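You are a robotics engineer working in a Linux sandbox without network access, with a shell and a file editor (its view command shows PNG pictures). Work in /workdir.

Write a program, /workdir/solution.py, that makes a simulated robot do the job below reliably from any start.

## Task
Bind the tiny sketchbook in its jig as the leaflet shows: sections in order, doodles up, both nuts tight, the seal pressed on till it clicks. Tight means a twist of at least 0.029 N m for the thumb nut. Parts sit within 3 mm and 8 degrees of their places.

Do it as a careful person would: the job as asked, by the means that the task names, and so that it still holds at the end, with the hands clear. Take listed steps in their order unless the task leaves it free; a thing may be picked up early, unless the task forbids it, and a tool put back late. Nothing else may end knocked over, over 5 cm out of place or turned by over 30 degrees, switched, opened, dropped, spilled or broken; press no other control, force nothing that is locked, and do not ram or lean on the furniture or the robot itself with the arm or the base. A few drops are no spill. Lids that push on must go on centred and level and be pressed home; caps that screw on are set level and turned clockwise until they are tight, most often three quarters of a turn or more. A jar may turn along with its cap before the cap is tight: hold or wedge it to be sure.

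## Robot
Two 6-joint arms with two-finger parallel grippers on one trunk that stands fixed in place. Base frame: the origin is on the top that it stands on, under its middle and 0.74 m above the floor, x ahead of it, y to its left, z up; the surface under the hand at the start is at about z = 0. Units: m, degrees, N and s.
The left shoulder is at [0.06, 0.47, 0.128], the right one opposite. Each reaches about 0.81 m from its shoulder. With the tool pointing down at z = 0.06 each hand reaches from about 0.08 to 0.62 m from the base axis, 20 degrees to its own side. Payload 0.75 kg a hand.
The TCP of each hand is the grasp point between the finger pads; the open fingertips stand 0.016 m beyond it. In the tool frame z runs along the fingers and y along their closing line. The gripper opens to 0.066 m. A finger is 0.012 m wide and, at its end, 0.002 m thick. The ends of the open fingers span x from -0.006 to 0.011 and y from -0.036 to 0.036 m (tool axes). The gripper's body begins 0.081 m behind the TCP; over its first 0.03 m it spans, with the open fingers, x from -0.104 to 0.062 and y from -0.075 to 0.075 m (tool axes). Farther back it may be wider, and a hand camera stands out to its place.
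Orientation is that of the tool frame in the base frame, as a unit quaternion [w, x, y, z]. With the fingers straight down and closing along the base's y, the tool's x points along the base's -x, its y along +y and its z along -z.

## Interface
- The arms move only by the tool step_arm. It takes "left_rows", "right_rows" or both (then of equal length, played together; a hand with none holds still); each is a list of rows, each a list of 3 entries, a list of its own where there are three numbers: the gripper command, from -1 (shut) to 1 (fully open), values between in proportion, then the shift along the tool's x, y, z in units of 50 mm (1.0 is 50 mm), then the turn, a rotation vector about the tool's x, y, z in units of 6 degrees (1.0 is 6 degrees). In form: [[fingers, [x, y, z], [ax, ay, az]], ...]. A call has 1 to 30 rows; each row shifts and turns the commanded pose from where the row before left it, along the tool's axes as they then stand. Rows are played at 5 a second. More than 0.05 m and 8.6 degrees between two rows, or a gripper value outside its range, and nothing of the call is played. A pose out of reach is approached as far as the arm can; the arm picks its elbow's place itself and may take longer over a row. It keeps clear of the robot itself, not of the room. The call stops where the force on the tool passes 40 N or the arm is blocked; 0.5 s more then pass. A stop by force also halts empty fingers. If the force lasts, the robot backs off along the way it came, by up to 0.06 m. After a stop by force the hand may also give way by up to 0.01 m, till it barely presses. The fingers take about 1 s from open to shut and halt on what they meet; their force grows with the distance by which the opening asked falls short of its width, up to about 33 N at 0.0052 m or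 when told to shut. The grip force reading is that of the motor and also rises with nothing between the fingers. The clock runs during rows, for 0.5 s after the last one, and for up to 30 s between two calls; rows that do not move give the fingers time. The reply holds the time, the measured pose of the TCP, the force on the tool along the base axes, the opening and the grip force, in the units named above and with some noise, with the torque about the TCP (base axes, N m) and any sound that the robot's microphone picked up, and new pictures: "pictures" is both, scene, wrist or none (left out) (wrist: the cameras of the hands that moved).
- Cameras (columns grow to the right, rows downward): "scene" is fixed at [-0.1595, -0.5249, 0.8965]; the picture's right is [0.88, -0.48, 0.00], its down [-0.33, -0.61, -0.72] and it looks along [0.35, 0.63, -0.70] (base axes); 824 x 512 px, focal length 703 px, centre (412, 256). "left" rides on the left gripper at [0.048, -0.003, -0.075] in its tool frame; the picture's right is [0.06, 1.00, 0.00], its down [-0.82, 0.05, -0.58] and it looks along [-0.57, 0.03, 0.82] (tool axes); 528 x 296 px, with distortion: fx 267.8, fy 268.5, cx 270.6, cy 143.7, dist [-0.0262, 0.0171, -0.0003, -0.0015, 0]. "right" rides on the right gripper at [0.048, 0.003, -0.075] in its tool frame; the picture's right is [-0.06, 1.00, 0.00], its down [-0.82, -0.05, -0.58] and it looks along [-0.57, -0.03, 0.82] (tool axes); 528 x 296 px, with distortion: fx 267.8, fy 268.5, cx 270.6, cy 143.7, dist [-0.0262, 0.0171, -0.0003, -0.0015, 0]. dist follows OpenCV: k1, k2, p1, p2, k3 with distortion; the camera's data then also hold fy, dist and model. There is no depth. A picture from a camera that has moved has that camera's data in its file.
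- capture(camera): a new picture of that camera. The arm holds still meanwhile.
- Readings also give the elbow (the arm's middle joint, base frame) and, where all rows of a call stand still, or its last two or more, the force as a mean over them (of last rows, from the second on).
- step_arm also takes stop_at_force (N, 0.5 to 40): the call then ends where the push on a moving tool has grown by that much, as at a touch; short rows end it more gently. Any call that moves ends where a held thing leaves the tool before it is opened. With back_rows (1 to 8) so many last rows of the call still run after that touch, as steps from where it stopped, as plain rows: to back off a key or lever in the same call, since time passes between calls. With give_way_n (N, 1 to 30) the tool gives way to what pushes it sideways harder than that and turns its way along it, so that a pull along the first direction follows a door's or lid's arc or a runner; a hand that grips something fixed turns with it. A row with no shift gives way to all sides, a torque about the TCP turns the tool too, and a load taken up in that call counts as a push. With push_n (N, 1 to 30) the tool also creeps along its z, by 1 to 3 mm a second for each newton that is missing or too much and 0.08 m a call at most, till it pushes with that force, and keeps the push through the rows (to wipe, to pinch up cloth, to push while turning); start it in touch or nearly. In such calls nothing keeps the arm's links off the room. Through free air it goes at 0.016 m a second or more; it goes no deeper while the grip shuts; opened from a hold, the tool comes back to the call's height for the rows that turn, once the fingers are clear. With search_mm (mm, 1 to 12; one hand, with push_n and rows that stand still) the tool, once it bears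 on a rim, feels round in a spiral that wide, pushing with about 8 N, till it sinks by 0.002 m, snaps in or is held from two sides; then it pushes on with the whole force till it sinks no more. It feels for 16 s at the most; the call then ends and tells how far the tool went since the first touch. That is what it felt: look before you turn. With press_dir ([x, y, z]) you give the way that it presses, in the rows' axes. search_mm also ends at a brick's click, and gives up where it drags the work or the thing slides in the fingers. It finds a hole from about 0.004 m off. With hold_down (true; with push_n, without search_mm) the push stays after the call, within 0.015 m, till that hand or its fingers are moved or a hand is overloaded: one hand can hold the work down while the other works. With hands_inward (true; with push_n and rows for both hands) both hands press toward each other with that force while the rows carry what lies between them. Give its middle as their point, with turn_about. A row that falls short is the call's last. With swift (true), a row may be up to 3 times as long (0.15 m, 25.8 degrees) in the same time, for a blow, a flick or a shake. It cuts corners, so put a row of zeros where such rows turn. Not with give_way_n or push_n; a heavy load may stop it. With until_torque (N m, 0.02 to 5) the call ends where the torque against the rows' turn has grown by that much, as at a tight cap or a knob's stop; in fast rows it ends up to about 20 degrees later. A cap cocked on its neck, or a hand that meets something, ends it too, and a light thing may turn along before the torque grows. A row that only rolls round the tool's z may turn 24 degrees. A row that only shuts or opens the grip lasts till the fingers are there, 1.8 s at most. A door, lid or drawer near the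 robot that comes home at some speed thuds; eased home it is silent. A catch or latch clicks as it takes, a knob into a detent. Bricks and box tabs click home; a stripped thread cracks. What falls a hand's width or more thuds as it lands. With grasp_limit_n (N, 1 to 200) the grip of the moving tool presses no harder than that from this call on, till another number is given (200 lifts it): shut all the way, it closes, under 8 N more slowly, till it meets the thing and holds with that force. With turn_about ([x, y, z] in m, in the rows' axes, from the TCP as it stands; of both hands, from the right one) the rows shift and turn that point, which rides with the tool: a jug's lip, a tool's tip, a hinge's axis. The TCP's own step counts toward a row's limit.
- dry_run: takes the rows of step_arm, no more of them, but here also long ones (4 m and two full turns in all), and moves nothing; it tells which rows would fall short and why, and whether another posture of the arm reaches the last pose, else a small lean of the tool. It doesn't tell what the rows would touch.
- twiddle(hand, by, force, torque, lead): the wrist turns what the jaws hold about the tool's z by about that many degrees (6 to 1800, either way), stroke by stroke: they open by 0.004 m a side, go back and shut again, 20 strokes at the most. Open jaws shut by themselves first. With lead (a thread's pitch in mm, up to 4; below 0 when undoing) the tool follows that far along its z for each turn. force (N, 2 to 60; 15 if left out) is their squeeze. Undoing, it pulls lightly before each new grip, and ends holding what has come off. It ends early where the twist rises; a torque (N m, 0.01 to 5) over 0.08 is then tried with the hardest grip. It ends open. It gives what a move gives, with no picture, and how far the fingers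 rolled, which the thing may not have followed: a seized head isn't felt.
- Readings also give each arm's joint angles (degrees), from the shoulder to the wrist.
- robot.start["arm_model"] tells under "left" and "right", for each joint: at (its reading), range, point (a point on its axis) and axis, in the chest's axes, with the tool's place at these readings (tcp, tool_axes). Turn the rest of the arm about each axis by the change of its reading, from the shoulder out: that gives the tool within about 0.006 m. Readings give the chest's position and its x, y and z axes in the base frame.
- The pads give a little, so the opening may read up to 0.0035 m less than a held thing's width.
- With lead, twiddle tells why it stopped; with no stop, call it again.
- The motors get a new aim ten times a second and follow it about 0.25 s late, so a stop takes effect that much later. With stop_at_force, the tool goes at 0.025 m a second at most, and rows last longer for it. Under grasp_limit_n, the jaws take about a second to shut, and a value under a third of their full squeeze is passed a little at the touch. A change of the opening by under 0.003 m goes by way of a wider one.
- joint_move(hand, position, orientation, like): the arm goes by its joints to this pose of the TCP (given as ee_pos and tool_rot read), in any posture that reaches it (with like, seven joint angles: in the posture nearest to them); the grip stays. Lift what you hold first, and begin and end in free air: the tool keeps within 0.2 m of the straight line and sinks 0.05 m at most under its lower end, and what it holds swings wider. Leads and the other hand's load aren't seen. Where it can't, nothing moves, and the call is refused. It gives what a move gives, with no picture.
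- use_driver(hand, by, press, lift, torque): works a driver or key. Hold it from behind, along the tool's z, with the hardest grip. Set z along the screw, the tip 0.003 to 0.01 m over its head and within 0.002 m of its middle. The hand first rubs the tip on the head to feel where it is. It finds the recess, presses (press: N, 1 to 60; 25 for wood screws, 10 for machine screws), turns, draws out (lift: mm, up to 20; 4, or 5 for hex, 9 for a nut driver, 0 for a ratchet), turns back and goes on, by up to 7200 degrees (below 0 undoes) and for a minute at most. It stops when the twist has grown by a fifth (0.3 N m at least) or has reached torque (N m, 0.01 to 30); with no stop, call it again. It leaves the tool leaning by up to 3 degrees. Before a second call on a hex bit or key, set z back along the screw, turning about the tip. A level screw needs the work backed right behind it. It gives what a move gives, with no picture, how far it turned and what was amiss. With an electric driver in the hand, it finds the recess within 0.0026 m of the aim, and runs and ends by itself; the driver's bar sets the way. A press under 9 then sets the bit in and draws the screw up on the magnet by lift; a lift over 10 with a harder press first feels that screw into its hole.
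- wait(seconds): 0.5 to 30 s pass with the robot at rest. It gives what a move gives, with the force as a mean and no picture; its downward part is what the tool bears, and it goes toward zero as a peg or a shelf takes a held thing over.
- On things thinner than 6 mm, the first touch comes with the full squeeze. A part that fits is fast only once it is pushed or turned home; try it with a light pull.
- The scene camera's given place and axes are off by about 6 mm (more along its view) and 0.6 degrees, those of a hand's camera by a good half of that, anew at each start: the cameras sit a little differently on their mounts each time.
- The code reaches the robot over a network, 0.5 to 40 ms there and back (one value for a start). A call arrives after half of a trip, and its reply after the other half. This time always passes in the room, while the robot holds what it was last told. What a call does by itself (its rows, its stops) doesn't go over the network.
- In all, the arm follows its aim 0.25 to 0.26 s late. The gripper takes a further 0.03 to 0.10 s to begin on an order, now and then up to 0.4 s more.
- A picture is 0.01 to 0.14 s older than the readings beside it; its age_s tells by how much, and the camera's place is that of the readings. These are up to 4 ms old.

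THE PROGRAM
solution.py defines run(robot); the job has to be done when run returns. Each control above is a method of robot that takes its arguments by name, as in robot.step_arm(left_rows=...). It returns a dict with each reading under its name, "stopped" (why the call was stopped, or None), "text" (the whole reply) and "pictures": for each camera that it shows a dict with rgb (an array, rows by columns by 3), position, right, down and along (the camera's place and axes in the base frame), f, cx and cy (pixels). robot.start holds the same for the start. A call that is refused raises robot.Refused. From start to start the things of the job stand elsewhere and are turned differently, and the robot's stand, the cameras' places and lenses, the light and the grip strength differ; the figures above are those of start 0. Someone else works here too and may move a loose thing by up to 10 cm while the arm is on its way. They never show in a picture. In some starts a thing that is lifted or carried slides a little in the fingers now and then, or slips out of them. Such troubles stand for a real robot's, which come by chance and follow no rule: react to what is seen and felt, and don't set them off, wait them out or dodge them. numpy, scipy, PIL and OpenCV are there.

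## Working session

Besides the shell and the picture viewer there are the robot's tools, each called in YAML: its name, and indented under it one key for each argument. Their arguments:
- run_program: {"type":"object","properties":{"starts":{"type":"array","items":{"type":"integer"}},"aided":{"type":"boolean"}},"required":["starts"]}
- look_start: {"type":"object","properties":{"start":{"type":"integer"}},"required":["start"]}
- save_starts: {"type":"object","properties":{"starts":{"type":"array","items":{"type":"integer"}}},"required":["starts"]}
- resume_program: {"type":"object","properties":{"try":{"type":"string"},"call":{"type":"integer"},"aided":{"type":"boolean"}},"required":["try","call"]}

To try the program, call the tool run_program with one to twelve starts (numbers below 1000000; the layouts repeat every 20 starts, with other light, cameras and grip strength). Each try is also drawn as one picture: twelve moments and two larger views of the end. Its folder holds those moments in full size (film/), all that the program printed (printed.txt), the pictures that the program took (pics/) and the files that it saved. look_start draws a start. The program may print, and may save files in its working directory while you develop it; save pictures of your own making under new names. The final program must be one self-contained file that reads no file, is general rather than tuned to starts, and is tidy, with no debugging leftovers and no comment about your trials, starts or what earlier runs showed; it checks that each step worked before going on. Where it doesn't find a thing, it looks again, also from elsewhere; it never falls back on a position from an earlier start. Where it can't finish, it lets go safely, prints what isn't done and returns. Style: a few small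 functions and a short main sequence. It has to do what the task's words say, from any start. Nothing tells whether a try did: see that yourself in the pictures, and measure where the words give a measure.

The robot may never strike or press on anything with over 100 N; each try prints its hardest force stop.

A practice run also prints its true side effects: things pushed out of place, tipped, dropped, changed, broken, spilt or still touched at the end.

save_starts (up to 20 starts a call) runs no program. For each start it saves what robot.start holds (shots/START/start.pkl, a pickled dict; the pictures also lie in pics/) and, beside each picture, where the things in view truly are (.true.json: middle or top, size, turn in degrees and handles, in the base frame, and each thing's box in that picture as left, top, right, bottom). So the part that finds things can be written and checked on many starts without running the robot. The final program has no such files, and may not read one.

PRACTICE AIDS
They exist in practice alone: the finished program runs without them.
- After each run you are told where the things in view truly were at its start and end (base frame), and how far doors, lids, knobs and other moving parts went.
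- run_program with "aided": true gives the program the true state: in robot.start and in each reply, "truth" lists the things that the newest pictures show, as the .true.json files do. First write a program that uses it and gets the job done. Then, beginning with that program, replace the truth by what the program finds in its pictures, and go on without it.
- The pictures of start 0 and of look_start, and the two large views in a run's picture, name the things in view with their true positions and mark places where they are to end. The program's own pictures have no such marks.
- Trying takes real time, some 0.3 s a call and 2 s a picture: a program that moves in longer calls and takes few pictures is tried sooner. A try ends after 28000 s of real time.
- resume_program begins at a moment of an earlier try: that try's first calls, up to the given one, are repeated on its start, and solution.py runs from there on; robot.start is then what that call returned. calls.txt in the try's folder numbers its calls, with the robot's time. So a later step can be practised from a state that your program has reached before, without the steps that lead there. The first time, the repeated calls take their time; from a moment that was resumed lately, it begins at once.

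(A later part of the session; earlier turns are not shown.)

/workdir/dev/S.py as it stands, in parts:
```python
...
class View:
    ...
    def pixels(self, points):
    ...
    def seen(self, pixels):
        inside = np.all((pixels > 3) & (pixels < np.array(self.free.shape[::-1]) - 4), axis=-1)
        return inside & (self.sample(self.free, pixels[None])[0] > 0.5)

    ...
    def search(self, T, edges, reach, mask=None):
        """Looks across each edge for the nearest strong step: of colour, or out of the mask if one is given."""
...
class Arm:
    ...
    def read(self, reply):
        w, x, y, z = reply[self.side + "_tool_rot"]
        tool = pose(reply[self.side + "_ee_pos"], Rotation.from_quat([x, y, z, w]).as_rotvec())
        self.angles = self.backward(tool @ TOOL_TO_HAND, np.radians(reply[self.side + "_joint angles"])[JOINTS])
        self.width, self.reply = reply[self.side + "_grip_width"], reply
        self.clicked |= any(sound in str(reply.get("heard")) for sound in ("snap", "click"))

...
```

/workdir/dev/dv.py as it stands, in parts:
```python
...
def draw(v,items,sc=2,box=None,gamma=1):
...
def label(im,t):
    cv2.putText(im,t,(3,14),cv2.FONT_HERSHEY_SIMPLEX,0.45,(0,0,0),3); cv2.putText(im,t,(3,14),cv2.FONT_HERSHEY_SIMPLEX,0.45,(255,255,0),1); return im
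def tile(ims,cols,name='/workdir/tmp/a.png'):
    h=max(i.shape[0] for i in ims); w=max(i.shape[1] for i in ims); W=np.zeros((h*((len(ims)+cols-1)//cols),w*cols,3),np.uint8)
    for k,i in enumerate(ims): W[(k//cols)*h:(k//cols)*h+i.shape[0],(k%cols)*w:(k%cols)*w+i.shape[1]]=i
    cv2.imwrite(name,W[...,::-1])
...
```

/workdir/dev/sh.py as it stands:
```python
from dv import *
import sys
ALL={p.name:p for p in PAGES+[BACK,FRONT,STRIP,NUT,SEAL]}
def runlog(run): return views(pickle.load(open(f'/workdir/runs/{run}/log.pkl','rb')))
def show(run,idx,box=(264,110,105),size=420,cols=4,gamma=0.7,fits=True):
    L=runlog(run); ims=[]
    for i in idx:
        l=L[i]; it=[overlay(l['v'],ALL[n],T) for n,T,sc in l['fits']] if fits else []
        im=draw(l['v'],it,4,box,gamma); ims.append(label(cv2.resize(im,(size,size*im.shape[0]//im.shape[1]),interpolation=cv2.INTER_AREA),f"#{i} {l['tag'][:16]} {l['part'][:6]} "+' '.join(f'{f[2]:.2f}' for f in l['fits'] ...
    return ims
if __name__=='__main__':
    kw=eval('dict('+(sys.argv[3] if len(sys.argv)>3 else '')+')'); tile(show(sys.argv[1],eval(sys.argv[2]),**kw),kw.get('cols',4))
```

run_program:
  starts: [100,101,102,104,105,106,107,108,109,112,113,118]

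```text
start 100: the program ran to its end; ended at 688 s after 377 calls; force stops 0; side effects: none; picture: runs/030_start100/film.png
truly, at the start (base frame, m): back cover middle [0.174, 0.239, 0.013], turned -176.0 degrees; page section middle [0.355, 0.429, 0.016], turned -86.0 degrees; page section middle [0.247, -0.146, 0.016], turned -95.0 degrees; page section middle [0.266, 0.501, 0.016], turned -86.0 degrees; page section middle [0.253, -0.068, 0.016], turned -95.0 degrees; page section middle [0.361, 0.351, 0.016], turned -86.0 degrees; page section middle [0.277, 0.345, 0.016], turned -86.0 degrees; page section middle [0.259, 0.01, 0.016], turned -95.0 degrees; front cover middle [0.343, 0.003, 0.018], turned -95.0 degrees; spine strip middle [0.331, -0.152, 0.017], turned -95.0 degrees; thumb nut middle [0.413, -0.021, 0.017], turned -95.0 degrees; thumb nut middle [0.409, -0.08, 0.017], turned -95.0 degrees; round seal middle [0.404, -0.14, 0.016], turned -95.0 degrees; yellow t-shirt middle [0.311, -0.379, 0.037], its own corners (two of the hem, then the upper outer ends) [[0.23, -0.334, 0.002], [0.398, -0.31, 0.012], [0.376, -0.364, 0.001], [0.276, -0.38, 0.001]], the middle of its top edge [0.398, -0.439, 0.006], 19% lying open; binding parts board middle [0.345, 0.428, 0.008], turned -86.0 degrees; binding jig middle [0.31, 0.2, 0.02], turned -90.0 degrees
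truly, at the end (base frame, m): back cover middle [0.31, 0.2, 0.049], turned -90.0 degrees; page section middle [0.31, 0.201, 0.047], turned -90.0 degrees; page section middle [0.31, 0.2, 0.049], turned -90.0 degrees; front cover middle [0.308, 0.259, 0.026], turned 90.0 degrees; spine strip middle [0.331, -0.152, 0.017], turned -95.0 degrees; thumb nut middle [0.413, -0.021, 0.017], turned -95.0 degrees; round seal middle [0.404, -0.14, 0.016], turned -95.0 degrees; binding jig middle [0.31, 0.2, 0.02], turned -90.0 degrees; yellow t-shirt middle [0.311, -0.379, 0.037], its own corners (two of the hem, then the upper outer ends) [[0.23, -0.334, 0.002], [0.398, -0.31, 0.012], [0.376, -0.364, 0.001], [0.276, -0.38, 0.001]], the middle of its top edge [0.398, -0.439, 0.006], 19% lying open; binding parts board middle [0.345, 0.428, 0.008], turned -86.0 degrees; binding parts board middle [0.327, -0.074, 0.008], turned -95.0 degrees; binding leaflet middle [0.62, 0.204, 0.133], turned -92.0 degrees
blue section: DROP at -36 1
front cover: DROP at -5 21
Stopped, since the front cover is not to be found. Not bound in: front cover, spine strip, thumb nut, thumb nut, seal.

start 101: the program ran to its end; ended at 1053 s after 547 calls; force stops 0; side effects: none; picture: runs/030_start101/film.png
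truly, at the start (base frame, m): back cover middle [0.412, 0.209, 0.013], turned -142.0 degrees; page section middle [0.372, 0.389, 0.016], turned -88.0 degrees; page section middle [0.281, -0.206, 0.016], turned -90.0 degrees; page section middle [0.286, 0.464, 0.016], turned -88.0 degrees; page section middle [0.28, -0.128, 0.016], turned -90.0 degrees; page section middle [0.374, 0.311, 0.016], turned -88.0 degrees; page section middle [0.29, 0.308, 0.016], turned -88.0 degrees; page section middle [0.28, -0.05, 0.016], turned -90.0 degrees; front cover middle [0.364, -0.049, 0.018], turned -90.0 degrees; spine strip middle [0.365, -0.205, 0.017], turned -90.0 degrees; thumb nut middle [0.436, -0.067, 0.017], turned -90.0 degrees; thumb nut middle [0.436, -0.127, 0.017], turned -90.0 degrees; round seal middle [0.437, -0.187, 0.016], turned -90.0 degrees; binding jig middle [0.31, 0.15, 0.02], turned -90.0 degrees; binding parts board middle [0.354, -0.127, 0.008], turned -90.0 degrees; binding parts board middle [0.362, 0.388, 0.008], turned -88.0 degrees
truly, at the end (base frame, m): back cover middle [0.31, 0.151, 0.049], turned -90.0 degrees; page section middle [0.309, 0.151, 0.039], turned -90.0 degrees; page section middle [0.31, 0.151, 0.04], turned -90.0 degrees; page section middle [0.31, 0.151, 0.042], turned -90.0 degrees; page section middle [0.31, 0.151, 0.044], turned -90.0 degrees; front cover middle [0.311, 0.151, 0.052], turned -90.0 degrees; spine strip middle [0.288, 0.185, 0.026], turned -101.0 degrees; thumb nut middle [0.436, -0.067, 0.017], turned -90.0 degrees; thumb nut middle [0.436, -0.127, 0.017], turned -90.0 degrees; round seal middle [0.437, -0.187, 0.016], turned -90.0 degrees; yellow t-shirt middle [0.324, -0.448, 0.027], its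 own corners (two of the hem, then the upper outer ends) [[0.23, -0.384, 0.002], [0.401, -0.368, 0.01], [0.375, -0.417, 0.001], [0.276, -0.429, 0.001]], the middle of its top edge [0.4, -0.49, 0.004], 22% lying open; binding jig middle [0.31, 0.15, 0.02], turned -90.0 degrees; binding parts board middle [0.362, 0.388, 0.008], turned -88.0 degrees; binding parts board middle [0.354, -0.127, 0.008], turned -90.0 degrees; binding leaflet middle [0.627, 0.116, 0.133], turned -90.0 degrees
back cover: DROP at -27 -13
blue section: DROP at -26 9
orange section: DROP at -22 17
spine strip: DROP at -23 30
Stopped, since the spine strip is not to be found. Not bound in: spine strip, thumb nut, thumb nut, seal.

start 102: the program ran to its end; ended at 1486 s after 822 calls; force stops 0; side effects: none; picture: runs/030_start102/film.png
truly, at the start (base frame, m): back cover middle [0.203, 0.403, 0.017], turned -41.0 degrees; page section middle [0.348, 0.421, 0.016], turned -96.0 degrees; page section middle [0.286, -0.164, 0.016], turned -88.0 degrees; page section middle [0.273, 0.507, 0.016], turned -96.0 degrees; page section middle [0.283, -0.086, 0.016], turned -88.0 degrees; page section middle [0.34, 0.343, 0.016], turned -96.0 degrees; page section middle [0.256, 0.352, 0.016], turned -96.0 degrees; page section middle [0.28, -0.008, 0.016], turned -88.0 degrees; front cover middle [0.364, -0.005, 0.018], turned -88.0 degrees; spine strip middle [0.37, -0.161, 0.017], turned -88.0 degrees; thumb nut middle [0.436, -0.02, 0.017], turned -88.0 degrees; thumb nut middle [0.439, -0.08, 0.017], turned -88.0 degrees; round seal middle [0.441, -0.14, 0.016], turned -88.0 degrees; yellow t-shirt middle [0.311, -0.429, 0.037], its own corners (two of the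 hem, then the upper outer ends) [[0.23, -0.384, 0.002], [0.398, -0.36, 0.012], [0.376, -0.414, 0.001], [0.276, -0.43, 0.001]], the middle of its top edge [0.398, -0.489, 0.006], 19% lying open; binding parts board middle [0.338, 0.422, 0.008], turned -96.0 degrees; binding jig middle [0.31, 0.15, 0.02], turned -90.0 degrees
truly, at the end (base frame, m): back cover middle [0.31, 0.15, 0.049], turned -91.0 degrees; front cover middle [0.309, 0.15, 0.053], turned -93.0 degrees; spine strip middle [0.31, 0.167, 0.053], turned -93.0 degrees; thumb nut middle [0.294, 0.167, 0.059], turned 55.0 degrees; thumb nut middle [0.326, 0.166, 0.059], turned -52.0 degrees; round seal middle [0.299, 0.135, 0.056], turned 140.0 degrees; binding jig middle [0.31, 0.15, 0.02], turned -90.0 degrees; binding parts board middle [0.338, 0.422, 0.008], turned -96.0 degrees; binding parts board middle [0.357, -0.083, 0.008], turned -88.0 degrees; binding leaflet middle [0.623, 0.168, 0.133], turned -89.0 degrees
pink section: DROP at -36 13
orange section: DROP at -12 -11
grey section: DROP at -0 -23
thumb nut: DROP at -64 -29
seal: DROP at -9 -15
Stopped, since the seal is not to be found. Not bound in: seal.

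start 104: the program ran to its end; ended at 1832 s after 1110 calls; force stops 0; side effects: none; picture: runs/030_start104/film.png
truly, at the start (base frame, m): back cover middle [0.225, 0.497, 0.027], turned -94.0 degrees; page section middle [0.338, 0.428, 0.016], turned -87.0 degrees; page section middle [0.277, -0.195, 0.016], turned -93.0 degrees; page section middle [0.249, 0.502, 0.021], turned -87.0 degrees; page section middle [0.281, -0.117, 0.016], turned -93.0 degrees; page section middle [0.342, 0.35, 0.016], turned -87.0 degrees; page section middle [0.258, 0.346, 0.016], turned -87.0 degrees; page section middle [0.285, -0.039, 0.016], turned -93.0 degrees; front cover middle [0.369, -0.043, 0.018], turned -93.0 degrees; spine strip middle [0.361, -0.199, 0.017], turned -93.0 degrees; thumb nut middle [0.44, -0.065, 0.017], turned -93.0 degrees; thumb nut middle [0.437, -0.125, 0.017], turned -93.0 degrees; round seal middle [0.434, -0.185, 0.016], turned -93.0 degrees; binding parts board middle [0.355, -0.121, 0.008], turned -93.0 degrees; binding parts board middle [0.328, 0.428, 0.008], turned -87.0 degrees; binding jig middle [0.31, 0.15, 0.02], turned -90.0 degrees
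truly, at the end (base frame, m): back cover middle [0.31, 0.15, 0.049], turned -91.0 degrees; page section middle [0.31, 0.15, 0.039], turned -91.0 degrees; page section middle [0.309, 0.15, 0.04], turned -91.0 degrees; page section middle [0.31, 0.15, 0.042], turned -91.0 degrees; page section middle [0.31, 0.15, 0.044], turned -91.0 degrees; page section middle [0.309, 0.15, 0.045], turned -91.0 degrees; page section middle [0.31, 0.15, 0.047], turned -91.0 degrees; page section middle [0.31, 0.15, 0.049], turned -91.0 degrees; front cover middle [0.309, 0.15, 0.053], turned -91.0 degrees; spine strip middle [0.31, 0.167, 0.053], turned 88.0 degrees; thumb nut middle [0.326, 0.166, 0.059], turned 71.0 degrees; thumb nut middle [0.31, 0.15, 0.057], turned -99.0 degrees; round seal middle [0.434, -0.185, 0.016], turned -93.0 degrees; binding jig middle [0.31, 0.15, 0.02], turned -90.0 degrees; binding parts board middle [0.355, -0.121, 0.008], turned -93.0 degrees; binding parts board middle [0.328, 0.428, 0.008], turned -87.0 degrees
white section: DROP at -37 3
blue section: DROP at -2 31
green section: DROP at -13 -5
green section: the fingers closed on something else or on nothing
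green section: the fingers closed on something else or on nothing
spine strip: DROP at -17 -28
thumb nut: the nut has come off its post
thumb nut: the fingers closed on something else or on nothing
Stopped, since the thumb nut is not to be found. Not bound in: thumb nut, seal.

start 105: the program ran to its end; ended at 575 s after 309 calls; force stops 0; side effects: none; picture: runs/030_start105/film.png
truly, at the start (base frame, m): back cover middle [0.474, 0.218, 0.013], turned -96.0 degrees; page section middle [0.332, 0.479, 0.016], turned -90.0 degrees; page section middle [0.294, -0.184, 0.016], turned -74.0 degrees; page section middle [0.248, 0.558, 0.016], turned -90.0 degrees; page section middle [0.273, -0.109, 0.016], turned -74.0 degrees; page section middle [0.332, 0.401, 0.016], turned -90.0 degrees; page section middle [0.248, 0.402, 0.016], turned -90.0 degrees; page section middle [0.251, -0.034, 0.016], turned -74.0 degrees; front cover middle [0.332, -0.011, 0.018], turned -74.0 degrees; spine strip middle [0.375, -0.161, 0.017], turned -74.0 degrees; thumb nut middle [0.406, -0.008, 0.017], turned -74.0 degrees; thumb nut middle [0.423, -0.066, 0.017], turned -74.0 degrees; round seal middle [0.439, -0.124, 0.016], turned -74.0 degrees; binding parts board middle [0.344, -0.089, 0.008], turned -74.0 degrees; binding parts board middle [0.322, 0.479, 0.008], turned -90.0 degrees; binding jig middle [0.31, 0.2, 0.02], turned -90.0 degrees
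truly, at the end (base frame, m): back cover middle [0.31, 0.2, 0.049], turned -90.0 degrees; page section middle [0.309, 0.201, 0.044], turned -90.0 degrees; page section middle [0.309, 0.201, 0.046], turned -91.0 degrees; page section middle [0.302, 0.226, 0.043], turned -94.0 degrees; page section middle [0.252, -0.035, 0.016], turned -70.0 degrees; front cover middle [0.332, -0.011, 0.018], turned -74.0 degrees; spine strip middle [0.375, -0.161, 0.017], turned -74.0 degrees; thumb nut middle [0.406, -0.008, 0.017], turned -74.0 degrees; thumb nut middle [0.423, -0.066, 0.017], turned -74.0 degrees; binding jig middle [0.31, 0.2, 0.02], turned -90.0 degrees; yellow t-shirt middle [0.311, -0.379, 0.037], its own corners (two of the hem, then the upper outer ends) [[0.23, -0.334, 0.002], [0.398, -0.31, 0.012], [0.376, -0.364, 0.001], [0.276, -0.38, 0.001]], the middle of its top edge [0.398, -0.439, 0.006], 19% lying open; binding parts board middle [0.344, -0.089, 0.008], turned -74.0 degrees; binding parts board middle [0.322, 0.479, 0.008], turned -90.0 degrees; binding leaflet middle [0.62, 0.179, 0.133], turned -88.0 degrees
orange section: DROP at -7 19
Stopped, since the orange section is not to be found. Not bound in: orange section, grey section, front cover, spine strip, thumb nut, thumb nut, seal.

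start 106: the program ran to its end; ended at 668 s after 369 calls; force stops 0; side effects: none; picture: runs/030_start106/film.png
truly, at the start (base frame, m): back cover middle [0.177, 0.131, 0.013], turned -3.0 degrees; page section middle [0.334, 0.409, 0.016], turned -91.0 degrees; page section middle [0.311, -0.195, 0.016], turned -85.0 degrees; page section middle [0.251, 0.489, 0.016], turned -91.0 degrees; page section middle [0.304, -0.117, 0.016], turned -85.0 degrees; page section middle [0.332, 0.331, 0.016], turned -91.0 degrees; page section middle [0.248, 0.333, 0.016], turned -91.0 degrees; page section middle [0.297, -0.04, 0.016], turned -85.0 degrees; front cover middle [0.381, -0.032, 0.018], turned -85.0 degrees; spine strip middle [0.395, -0.187, 0.017], turned -85.0 degrees; thumb nut middle [0.454, -0.043, 0.017], turned -85.0 degrees; thumb nut middle [0.459, -0.103, 0.017], turned -85.0 degrees; binding parts board middle [0.378, -0.111, 0.008], turned -85.0 degrees; binding jig middle [0.31, 0.15, 0.02], turned -90.0 degrees; binding leaflet middle [0.62, 0.15, 0.133], turned -90.0 degrees; binding parts board middle [0.324, 0.409, 0.008], turned -91.0 degrees
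truly, at the end (base frame, m): back cover middle [0.31, 0.15, 0.049], turned -90.0 degrees; page section middle [0.309, 0.15, 0.046], turned -90.0 degrees; page section middle [0.297, 0.176, 0.043], turned -95.0 degrees; page section middle [0.297, -0.04, 0.016], turned -85.0 degrees; front cover middle [0.381, -0.032, 0.018], turned -85.0 degrees; spine strip middle [0.395, -0.187, 0.017], turned -85.0 degrees; thumb nut middle [0.454, -0.043, 0.017], turned -85.0 degrees; thumb nut middle [0.459, -0.103, 0.017], turned -85.0 degrees; round seal middle [0.465, -0.163, 0.016], turned -85.0 degrees; yellow t-shirt middle [0.311, -0.429, 0.037], its own corners (two of the hem, then the upper outer ends) [[0.23, -0.384, 0.002], [0.398, -0.359, 0.012], [0.376, -0.414, 0.001], [0.276, -0.429, 0.001]], the middle of its top edge [0.398, -0.489, 0.006], 19% lying open; binding parts board middle [0.324, 0.409, 0.008], turned -91.0 degrees; binding parts board middle [0.378, -0.111, 0.008], turned -85.0 degrees; binding jig middle [0.31, 0.15, 0.02], turned -90.0 degrees
white section: DROP at -23 -4
blue section: DROP at -21 22
orange section: DROP at -9 19
Stopped, since the orange section is not to be found. Not bound in: orange section, grey section, front cover, spine strip, thumb nut, thumb nut, seal.

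start 107: the program ran to its end; ended at 874 s after 461 calls; force stops 0; side effects: bind front is still touched; picture: runs/030_start107/film.png
truly, at the start (base frame, m): back cover middle [0.428, 0.284, 0.018], turned -151.0 degrees; page section middle [0.364, 0.434, 0.016], turned -86.0 degrees; page section middle [0.265, -0.141, 0.016], turned -86.0 degrees; page section middle [0.275, 0.506, 0.016], turned -86.0 degrees; page section middle [0.258, -0.063, 0.016], turned -86.0 degrees; page section middle [0.369, 0.356, 0.016], turned -86.0 degrees; page section middle [0.285, 0.351, 0.016], turned -86.0 degrees; page section middle [0.252, 0.014, 0.016], turned -86.0 degrees; front cover middle [0.336, 0.021, 0.018], turned -86.0 degrees; spine strip middle [0.348, -0.135, 0.017], turned -86.0 degrees; thumb nut middle [0.409, 0.009, 0.017], turned -86.0 degrees; thumb nut middle [0.414, -0.051, 0.017], turned -86.0 degrees; round seal middle [0.419, -0.111, 0.016], turned -86.0 degrees; yellow t-shirt middle [0.311, -0.379, 0.037], its own corners (two of the hem, then the upper outer ends) [[0.23, -0.334, 0.002], [0.398, -0.31, 0.012], [0.376, -0.364, 0.001], [0.276, -0.38, 0.001]], the middle of its top edge [0.398, -0.439, 0.006], 19% lying open; binding parts board middle [0.354, 0.434, 0.008], turned -86.0 degrees; binding jig middle [0.31, 0.2, 0.02], turned -90.0 degrees
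truly, at the end (base frame, m): back cover middle [0.31, 0.2, 0.049], turned -90.0 degrees; page section middle [0.31, 0.202, 0.039], turned -90.0 degrees; page section middle [0.31, 0.202, 0.04], turned -90.0 degrees; page section middle [0.309, 0.202, 0.042], turned -90.0 degrees; page section middle [0.31, 0.202, 0.043], turned -90.0 degrees; page section middle [0.31, 0.202, 0.045], turned -90.0 degrees; page section middle [0.31, 0.202, 0.047], turned -90.0 degrees; page section middle [0.31, 0.202, 0.048], turned -90.0 degrees; front cover middle [0.298, 0.17, 0.042], turned -90.0 degrees; spine strip middle [0.348, -0.135, 0.017], turned -86.0 degrees; thumb nut middle [0.409, 0.009, 0.017], turned -86.0 degrees; thumb nut middle [0.414, -0.051, 0.017], turned -86.0 degrees; round seal middle [0.419, -0.111, 0.016], turned -86.0 degrees; binding jig middle [0.31, 0.2, 0.02], turned -90.0 degrees; binding parts board middle [0.354, 0.434, 0.008], turned -86.0 degrees; binding parts board middle [0.332, -0.058, 0.008], turned -86.0 degrees
back cover: the back cover does not lie in its place
white section: DROP at -33 18
yellow section: DROP at -38 -13
orange section: DROP at -12 43
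front cover: DROP at -14 -24
front cover: the right arm does not reach [0.297 0.179 0.101]
front cover: the right arm does not reach [0.298 0.179 0.061]
front cover: the right arm does not reach [0.298 0.179 0.061]
front cover: the right arm does not reach [0.298 0.179 0.061]
front cover: the right arm does not reach [0.298 0.179 0.061]
front cover: the right arm does not reach [0.298 0.179 0.061]
front cover: the right arm does not reach [0.298 0.179 0.061]
Stopped, since the front cover could not be put in. Not bound in: front cover, spine strip, thumb nut, thumb nut, seal.
While clearing away: the right arm does not reach [0.298 0.179 0.061]

start 108: the program ran to its end; ended at 1037 s after 576 calls; force stops 0; side effects: none; picture: runs/030_start108/film.png
truly, at the start (base frame, m): back cover middle [0.237, 0.484, 0.028], turned 61.0 degrees; page section middle [0.34, 0.425, 0.016], turned -90.0 degrees; page section middle [0.263, -0.176, 0.016], turned -96.0 degrees; page section middle [0.255, 0.499, 0.024], turned -91.0 degrees; page section middle [0.272, -0.099, 0.016], turned -96.0 degrees; page section middle [0.34, 0.347, 0.016], turned -90.0 degrees; page section middle [0.256, 0.347, 0.016], turned -90.0 degrees; page section middle [0.281, -0.021, 0.016], turned -96.0 degrees; front cover middle [0.364, -0.031, 0.018], turned -96.0 degrees; spine strip middle [0.347, -0.186, 0.017], turned -96.0 degrees; thumb nut middle [0.434, -0.056, 0.017], turned -96.0 degrees; thumb nut middle [0.427, -0.116, 0.017], turned -96.0 degrees; round seal middle [0.42, -0.176, 0.016], turned -96.0 degrees; binding parts board middle [0.345, -0.107, 0.008], turned -96.0 degrees; binding jig middle [0.31, 0.15, 0.02], turned -90.0 degrees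; binding parts board middle [0.33, 0.425, 0.008], turned -90.0 degrees
truly, at the end (base frame, m): back cover middle [0.309, 0.151, 0.049], turned -90.0 degrees; page section middle [0.309, 0.151, 0.039], turned -90.0 degrees; page section middle [0.31, 0.151, 0.04], turned -90.0 degrees; page section middle [0.31, 0.151, 0.042], turned -90.0 degrees; page section middle [0.309, 0.151, 0.044], turned -90.0 degrees; page section middle [0.309, 0.151, 0.045], turned -90.0 degrees; page section middle [0.309, 0.151, 0.047], turned -90.0 degrees; page section middle [0.309, 0.151, 0.049], turned -90.0 degrees; front cover middle [0.287, 0.179, 0.045], turned -74.0 degrees; spine strip middle [0.347, -0.186, 0.017], turned -96.0 degrees; thumb nut middle [0.434, -0.056, 0.017], turned -96.0 degrees; thumb nut middle [0.427, -0.116, 0.017], turned -96.0 degrees; round seal middle [0.42, -0.176, 0.016], turned -96.0 degrees; binding jig middle [0.31, 0.15, 0.02], turned -90.0 degrees; yellow t-shirt middle [0.311, -0.429, 0.037], its own corners (two of the hem, then the upper outer ends) [[0.23, -0.384, 0.002], [0.398, -0.359, 0.012], [0.376, -0.414, 0.001], [0.276, -0.429, 0.001]], the middle of its top edge [0.398, -0.489, 0.006], 19% lying open; binding parts board middle [0.345, -0.107, 0.008], turned -96.0 degrees
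white section: DROP at -2 -12
white section: the fingers closed on something else or on nothing
white section: a move of the left arm ended early (stopped in row 1 (left hand): the held thing left the tool; the commanded pose is now the measured one)
pink section: DROP at -4 18
front cover: DROP at -21 23
Stopped, since the front cover is not to be found. Not bound in: front cover, spine strip, thumb nut, thumb nut, seal.

start 109: the program ran to its end; ended at 1370 s after 708 calls; force stops 0; side effects: tee yellow was pushed out of place; picture: runs/030_start109/film.png
truly, at the start (base frame, m): back cover middle [0.377, 0.292, 0.013], turned -116.0 degrees; page section middle [0.311, 0.487, 0.016], turned -91.0 degrees; page section middle [0.256, -0.148, 0.016], turned -85.0 degrees; page section middle [0.229, 0.566, 0.016], turned -91.0 degrees; page section middle [0.25, -0.07, 0.016], turned -85.0 degrees; page section middle [0.31, 0.409, 0.016], turned -91.0 degrees; page section middle [0.226, 0.41, 0.016], turned -91.0 degrees; page section middle [0.244, 0.007, 0.016], turned -85.0 degrees; front cover middle [0.327, 0.014, 0.018], turned -85.0 degrees; spine strip middle [0.34, -0.141, 0.017], turned -85.0 degrees; thumb nut middle [0.401, 0.002, 0.017], turned -85.0 degrees; thumb nut middle [0.405, -0.058, 0.017], turned -85.0 degrees; round seal middle [0.41, -0.118, 0.016], turned -85.0 degrees; yellow t-shirt middle [0.261, -0.379, 0.037], its own corners (two of the hem, then the upper outer ends) [[0.18, -0.334, 0.002], [0.348, -0.31, 0.012], [0.326, -0.364, 0.001], [0.226, -0.38, 0.001]], the middle of its top edge [0.348, -0.439, 0.006], 19% lying open; binding parts board middle [0.301, 0.487, 0.008], turned -91.0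 degrees; binding jig middle [0.26, 0.2, 0.02], turned -90.0 degrees
truly, at the end (base frame, m): back cover middle [0.26, 0.2, 0.049], turned -90.0 degrees; front cover middle [0.26, 0.199, 0.052], turned -90.0 degrees; spine strip middle [0.27, 0.157, 0.026], turned -73.0 degrees; thumb nut middle [0.401, 0.012, 0.017], turned -84.0 degrees; thumb nut middle [0.41, -0.038, 0.012], turned -7.0 degrees; round seal middle [0.414, -0.108, 0.016], turned -84.0 degrees; yellow t-shirt middle [0.268, -0.407, 0.024], its own corners (two of the hem, then the upper outer ends) [[0.18, -0.334, 0.002], [0.351, -0.323, 0.006], [0.327, -0.381, 0.001], [0.224, -0.381, 0.001]], the middle of its top edge [0.352, -0.442, 0.004], 23% lying open; binding parts board middle [0.301, 0.487, 0.008], turned -91.0 degrees; binding jig middle [0.26, 0.2, 0.02], turned -90.0 degrees; binding parts board middle [0.326, -0.056, 0.008], turned -84.0 degrees; binding leaflet middle [0.57, 0.215, 0.133], turned -90.0 degrees
white section: DROP at -35 16
yellow section: DROP at -5 -18
orange section: DROP at -40 19
orange section: a move of the left arm ended early (stopped in row 8 (left hand): the held thing left the tool; the commanded pose is now the measured one)
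front cover: DROP at -29 -2
spine strip: DROP at 14 -47
spine strip: the fingers closed on something else or on nothing
Stopped, since the spine strip is not to be found. Not bound in: spine strip, thumb nut, thumb nut, seal.

start 112: the program ran to its end; ended at 1249 s after 725 calls; force stops 0; side effects: none; picture: runs/030_start112/film.png
truly, at the start (base frame, m): back cover middle [0.24, 0.279, 0.019], turned -171.0 degrees; page section middle [0.365, 0.352, 0.016], turned -85.0 degrees; page section middle [0.247, -0.242, 0.016], turned -90.0 degrees; page section middle [0.274, 0.422, 0.016], turned -85.0 degrees; page section middle [0.246, -0.164, 0.016], turned -90.0 degrees; page section middle [0.372, 0.274, 0.016], turned -85.0 degrees; page section middle [0.286, 0.266, 0.016], turned -83.0 degrees; page section middle [0.246, -0.086, 0.016], turned -90.0 degrees; front cover middle [0.33, -0.085, 0.018], turned -90.0 degrees; spine strip middle [0.331, -0.241, 0.017], turned -90.0 degrees; thumb nut middle [0.402, -0.103, 0.017], turned -90.0 degrees; thumb nut middle [0.402, -0.163, 0.017], turned -90.0 degrees; round seal middle [0.403, -0.223, 0.016], turned -90.0 degrees; binding jig middle [0.31, 0.1, 0.02], turned -90.0 degrees; binding parts board middle [0.32, -0.163, 0.008], turned -90.0 degrees; binding leaflet middle [0.609, 0.053, 0.133], turned -88.0 degrees
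truly, at the end (base frame, m): back cover middle [0.323, 0.083, 0.049], turned -92.0 degrees; page section middle [0.324, 0.083, 0.039], turned -90.0 degrees; page section middle [0.323, 0.083, 0.041], turned -90.0 degrees; page section middle [0.323, 0.083, 0.042], turned -90.0 degrees; page section middle [0.323, 0.083, 0.044], turned -90.0 degrees; page section middle [0.323, 0.083, 0.046], turned -90.0 degrees; page section middle [0.323, 0.083, 0.047], turned -90.0 degrees; front cover middle [0.323, 0.083, 0.053], turned -90.0 degrees; spine strip middle [0.324, 0.099, 0.053], turned 89.0 degrees; thumb nut middle [0.339, 0.099, 0.06], turned 140.0 degrees; thumb nut middle [0.402, -0.163, 0.017], turned -90.0 degrees; round seal middle [0.403, -0.223, 0.016], turned -90.0 degrees; binding jig middle [0.322, 0.083, 0.02], turned -92.0 degrees; binding parts board middle [0.32, -0.163, 0.008], turned -90.0 degrees; yellow t-shirt middle [0.311, -0.479, 0.037], its own corners (two of the hem, then the upper outer ends) [[0.23, -0.434, 0.002], [0.398, -0.41, 0.012], [0.376, -0.464, 0.001], [0.276, -0.48, 0.001]], the middle of its top edge [0.398, -0.539, 0.006], 19% lying open; binding parts board middle [0.355, 0.351, 0.008], turned -85.0 degrees
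white section: DROP at -30 7
pink section: DROP at -43 -3
blue section: DROP at -13 -4
spine strip: DROP at 4 8
Stopped, since a nut does not get tight. Not bound in: thumb nut, thumb nut, seal.

start 113: the program ran to its end; ended at 881 s after 429 calls; force stops 0; side effects: none; picture: runs/030_start113/film.png
truly, at the start (base frame, m): back cover middle [0.204, 0.151, 0.013], turned -56.0 degrees; page section middle [0.367, 0.355, 0.016], turned -88.0 degrees; page section middle [0.267, -0.214, 0.016], turned -89.0 degrees; page section middle [0.281, 0.431, 0.016], turned -88.0 degrees; page section middle [0.265, -0.136, 0.016], turned -89.0 degrees; page section middle [0.369, 0.277, 0.016], turned -88.0 degrees; page section middle [0.285, 0.275, 0.016], turned -88.0 degrees; page section middle [0.264, -0.058, 0.016], turned -89.0 degrees; front cover middle [0.348, -0.056, 0.018], turned -89.0 degrees; spine strip middle [0.351, -0.212, 0.017], turned -89.0 degrees; thumb nut middle [0.42, -0.072, 0.017], turned -89.0 degrees; thumb nut middle [0.421, -0.132, 0.017], turned -89.0 degrees; binding jig middle [0.31, 0.1, 0.02], turned -90.0 degrees; binding parts board middle [0.339, -0.134, 0.008], turned -89.0 degrees; binding parts board middle [0.357, 0.355, 0.008], turned -88.0 degrees; binding leaflet middle [0.604, 0.098, 0.133], turned -88.0 degrees
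truly, at the end (base frame, m): back cover middle [0.31, 0.1, 0.049], turned -90.0 degrees; page section middle [0.309, 0.1, 0.039], turned -91.0 degrees; page section middle [0.309, 0.1, 0.041], turned -90.0 degrees; page section middle [0.31, 0.1, 0.042], turned -90.0 degrees; page section middle [0.31, 0.1, 0.044], turned -90.0 degrees; page section middle [0.279, 0.092, 0.039], turned -90.0 degrees; page section middle [0.285, 0.275, 0.016], turned -88.0 degrees; page section middle [0.264, -0.058, 0.016], turned -89.0 degrees; front cover middle [0.348, -0.056, 0.018], turned -89.0 degrees; spine strip middle [0.351, -0.212, 0.017], turned -89.0 degrees; thumb nut middle [0.42, -0.072, 0.017], turned -89.0 degrees; thumb nut middle [0.421, -0.132, 0.017], turned -89.0 degrees; round seal middle [0.423, -0.192, 0.016], turned -89.0 degrees; binding jig middle [0.31, 0.1, 0.02], turned -90.0 degrees; binding parts board middle [0.357, 0.355, 0.008], turned -88.0 degrees; binding parts board middle [0.339, -0.134, 0.008], turned -89.0 degrees
back cover: the back cover does not lie in its place
pink section: DROP at -24 -12
blue section: DROP at -28 7
green section: DROP at -15 -8
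green section: the fingers closed on something else or on nothing
Stopped, since the green section is not to be found. Not bound in: green section, orange section, grey section, front cover, spine strip, thumb nut, thumb nut, seal.

start 118: the program ran to its end; ended at 1853 s after 1033 calls; force stops 2, the hardest at 49 N; side effects: none; picture: runs/030_start118/film.png
truly, at the start (base frame, m): back cover middle [0.378, 0.444, 0.019], turned 164.0 degrees; page section middle [0.32, 0.482, 0.016], turned -87.0 degrees; page section middle [0.246, -0.186, 0.016], turned -80.0 degrees; page section middle [0.231, 0.555, 0.016], turned -87.0 degrees; page section middle [0.233, -0.109, 0.016], turned -80.0 degrees; page section middle [0.324, 0.404, 0.016], turned -87.0 degrees; page section middle [0.24, 0.399, 0.016], turned -87.0 degrees; page section middle [0.22, -0.032, 0.016], turned -80.0 degrees; front cover middle [0.303, -0.018, 0.018], turned -80.0 degrees; spine strip middle [0.329, -0.172, 0.017], turned -80.0 degrees; thumb nut middle [0.377, -0.024, 0.017], turned -80.0 degrees; thumb nut middle [0.387, -0.083, 0.017], turned -80.0 degrees; round seal middle [0.397, -0.143, 0.016], turned -80.0 degrees; yellow t-shirt middle [0.261, -0.379, 0.037], its own corners (two of the hem, then the upper outer ends) [[0.18, -0.334, 0.002], [0.348, -0.31, 0.012], [0.326, -0.364, 0.001], [0.226, -0.38, 0.001]], the middle of its top edge [0.348, -0.439, 0.006], 19% lying open; binding jig middle [0.26, 0.2, 0.02], turned -90.0 degrees; binding parts board middle [0.31, 0.481, 0.008], turned -87.0 degrees
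truly, at the end (base frame, m): back cover middle [0.26, 0.2, 0.049], turned -91.0 degrees; page section middle [0.259, 0.2, 0.039], turned -92.0 degrees; page section middle [0.26, 0.2, 0.04], turned -92.0 degrees; page section middle [0.26, 0.2, 0.042], turned -92.0 degrees; page section middle [0.26, 0.2, 0.044], turned -92.0 degrees; page section middle [0.261, 0.2, 0.045], turned -92.0 degrees; page section middle [0.261, 0.2, 0.047], turned -92.0 degrees; page section middle [0.26, 0.2, 0.049], turned -92.0 degrees; front cover middle [0.26, 0.2, 0.053], turned -92.0 degrees; spine strip middle [0.261, 0.217, 0.053], turned -91.0 degrees; thumb nut middle [0.276, 0.216, 0.059], turned 121.0 degrees; thumb nut middle [0.178, 0.17, 0.005], turned 0.0 degrees; round seal middle [0.397, -0.143, 0.016], turned -80.0 degrees; binding jig middle [0.26, 0.2, 0.02], turned -90.0 degrees; binding parts board middle [0.306, -0.097, 0.008], turned -80.0 degrees; binding parts board middle [0.31, 0.481, 0.008], turned -87.0 degrees
white section: DROP at -12 -31
blue section: DROP at -3 13
green section: DROP at -43 5
green section: a move of the left arm ended early (stopped in row 5 (left hand): the force on the tool passed its limit at 40 N (the readings are from after the stop); the commanded pose is now the measured one)
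green section: a move of the left arm ended early (stopped in row 5 (left hand): the force on the tool passed its limit at 49 N (the readings are from after the stop); the commanded pose is now the measured one)
grey section: DROP at -14 -8
grey section: a move of the left arm ended early (stopped in row 6 (left hand): the held thing left the tool; the commanded pose is now the measured one)
grey section: the fingers closed on something else or on nothing
spine strip: DROP at 18 -59
thumb nut: DROP at -57 -31
thumb nut: the fingers closed on something else or on nothing
Stopped, since the thumb nut is not to be found. Not bound in: thumb nut, seal.
```

```bash
cd /workdir/dev; cat > fail1.py <<'EOF'
from sh import *
import re
END={100:(0.308,0.259,0.026),101:(0.288,0.185,0.026),102:(0.299,0.135,0.056),104:(0.31,0.15,0.057),105:(0.302,0.226,0.043),106:(0.297,0.176,0.043),107:(0.298,0.17,0.042),108:(0.287,0.179,0.045),109:(0.27,0.157,0.026),113:(0.279,0.092,0.039),118:(0.178,0.17,0.005),112:(0.339,0.099,0.06)}
ims=[]
for s,p in END.items():
    L=runlog(f'030_start{s}'); txt=open(f'/workdir/runs/030_start{s}/log.txt').read()
    last=txt.rfind('DROPPED'); n0=int(re.search(r'#(\d+) look',txt[last:]).group(1))
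    if s in(104,112,113,109,118): n0=max(n0,len(L)-14)
    c=[]
    for i in range(n0,len(L)):
        v=L[i]['v']; u=v.pixels(np.array(p)); pts=v.pixels(np.array(p)+np.array([[x,y,0] for x in(-.015,0,.015) for y in(-.015,0,.015)]))
        if v.seen(pts).all(): c.append((np.linalg.norm(v.camera[:3,3]-p),i,u))
    for d,i,u in (sorted(c,key=lambda x:x[0])[:1]+c[:1] if c else []):
        v=L[i]['v']; r=int(np.clip(0.045*268/d,20,140))
        ims.append(label(cv2.resize(draw(v,[],4,(u[0],u[1],r),0.7),(260,260)),f'{s} #{i} '+' '.join(f'{f[2]:.2f}' for f in L[i]['fits'][:3])))
    del L
tile(ims,6)
EOF
python fail1.py
```

```text
(no output)
```

View /workdir/tmp/a.png

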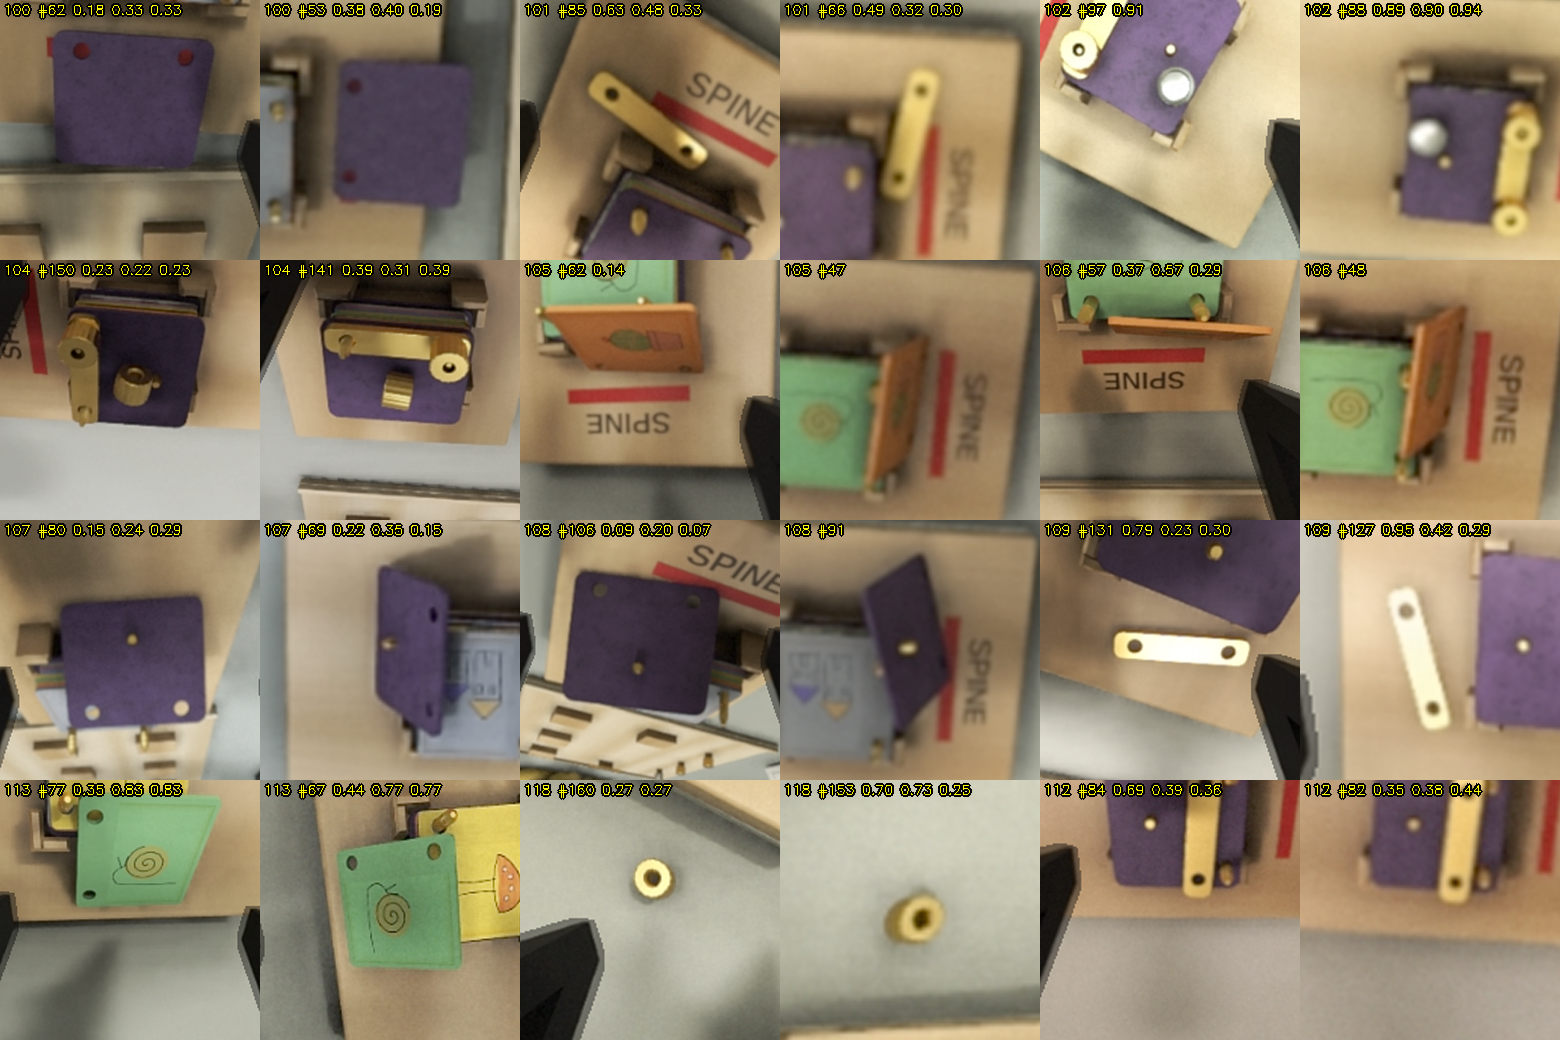

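```bash
cd /workdir; ls; ls runs | tail -30; wc -l dev/src/*.py
```

```text
dev
log.txt
pics
runs
shots
solution.py
start0
tmp
025_start69
025_start72
025_start77
026_start0
027_start66
028_start66
029_start70
029_start71
029_start73
029_start74
029_start75
029_start76
029_start78
029_start79
029_start80
029_start81
029_start82
029_start83
030_start100
030_start101
030_start102
030_start104
030_start105
030_start106
030_start107
030_start108
030_start109
030_start112
030_start113
030_start118
   79 dev/src/a_geom.py
   42 dev/src/b_shapes.py
  111 dev/src/c_view.py
  217 dev/src/d_arm.py
   49 dev/src/e_calib.py
  316 dev/src/f_parts.py
  330 dev/src/g_bench.py
  212 dev/src/h_job.py
 1356 total
```

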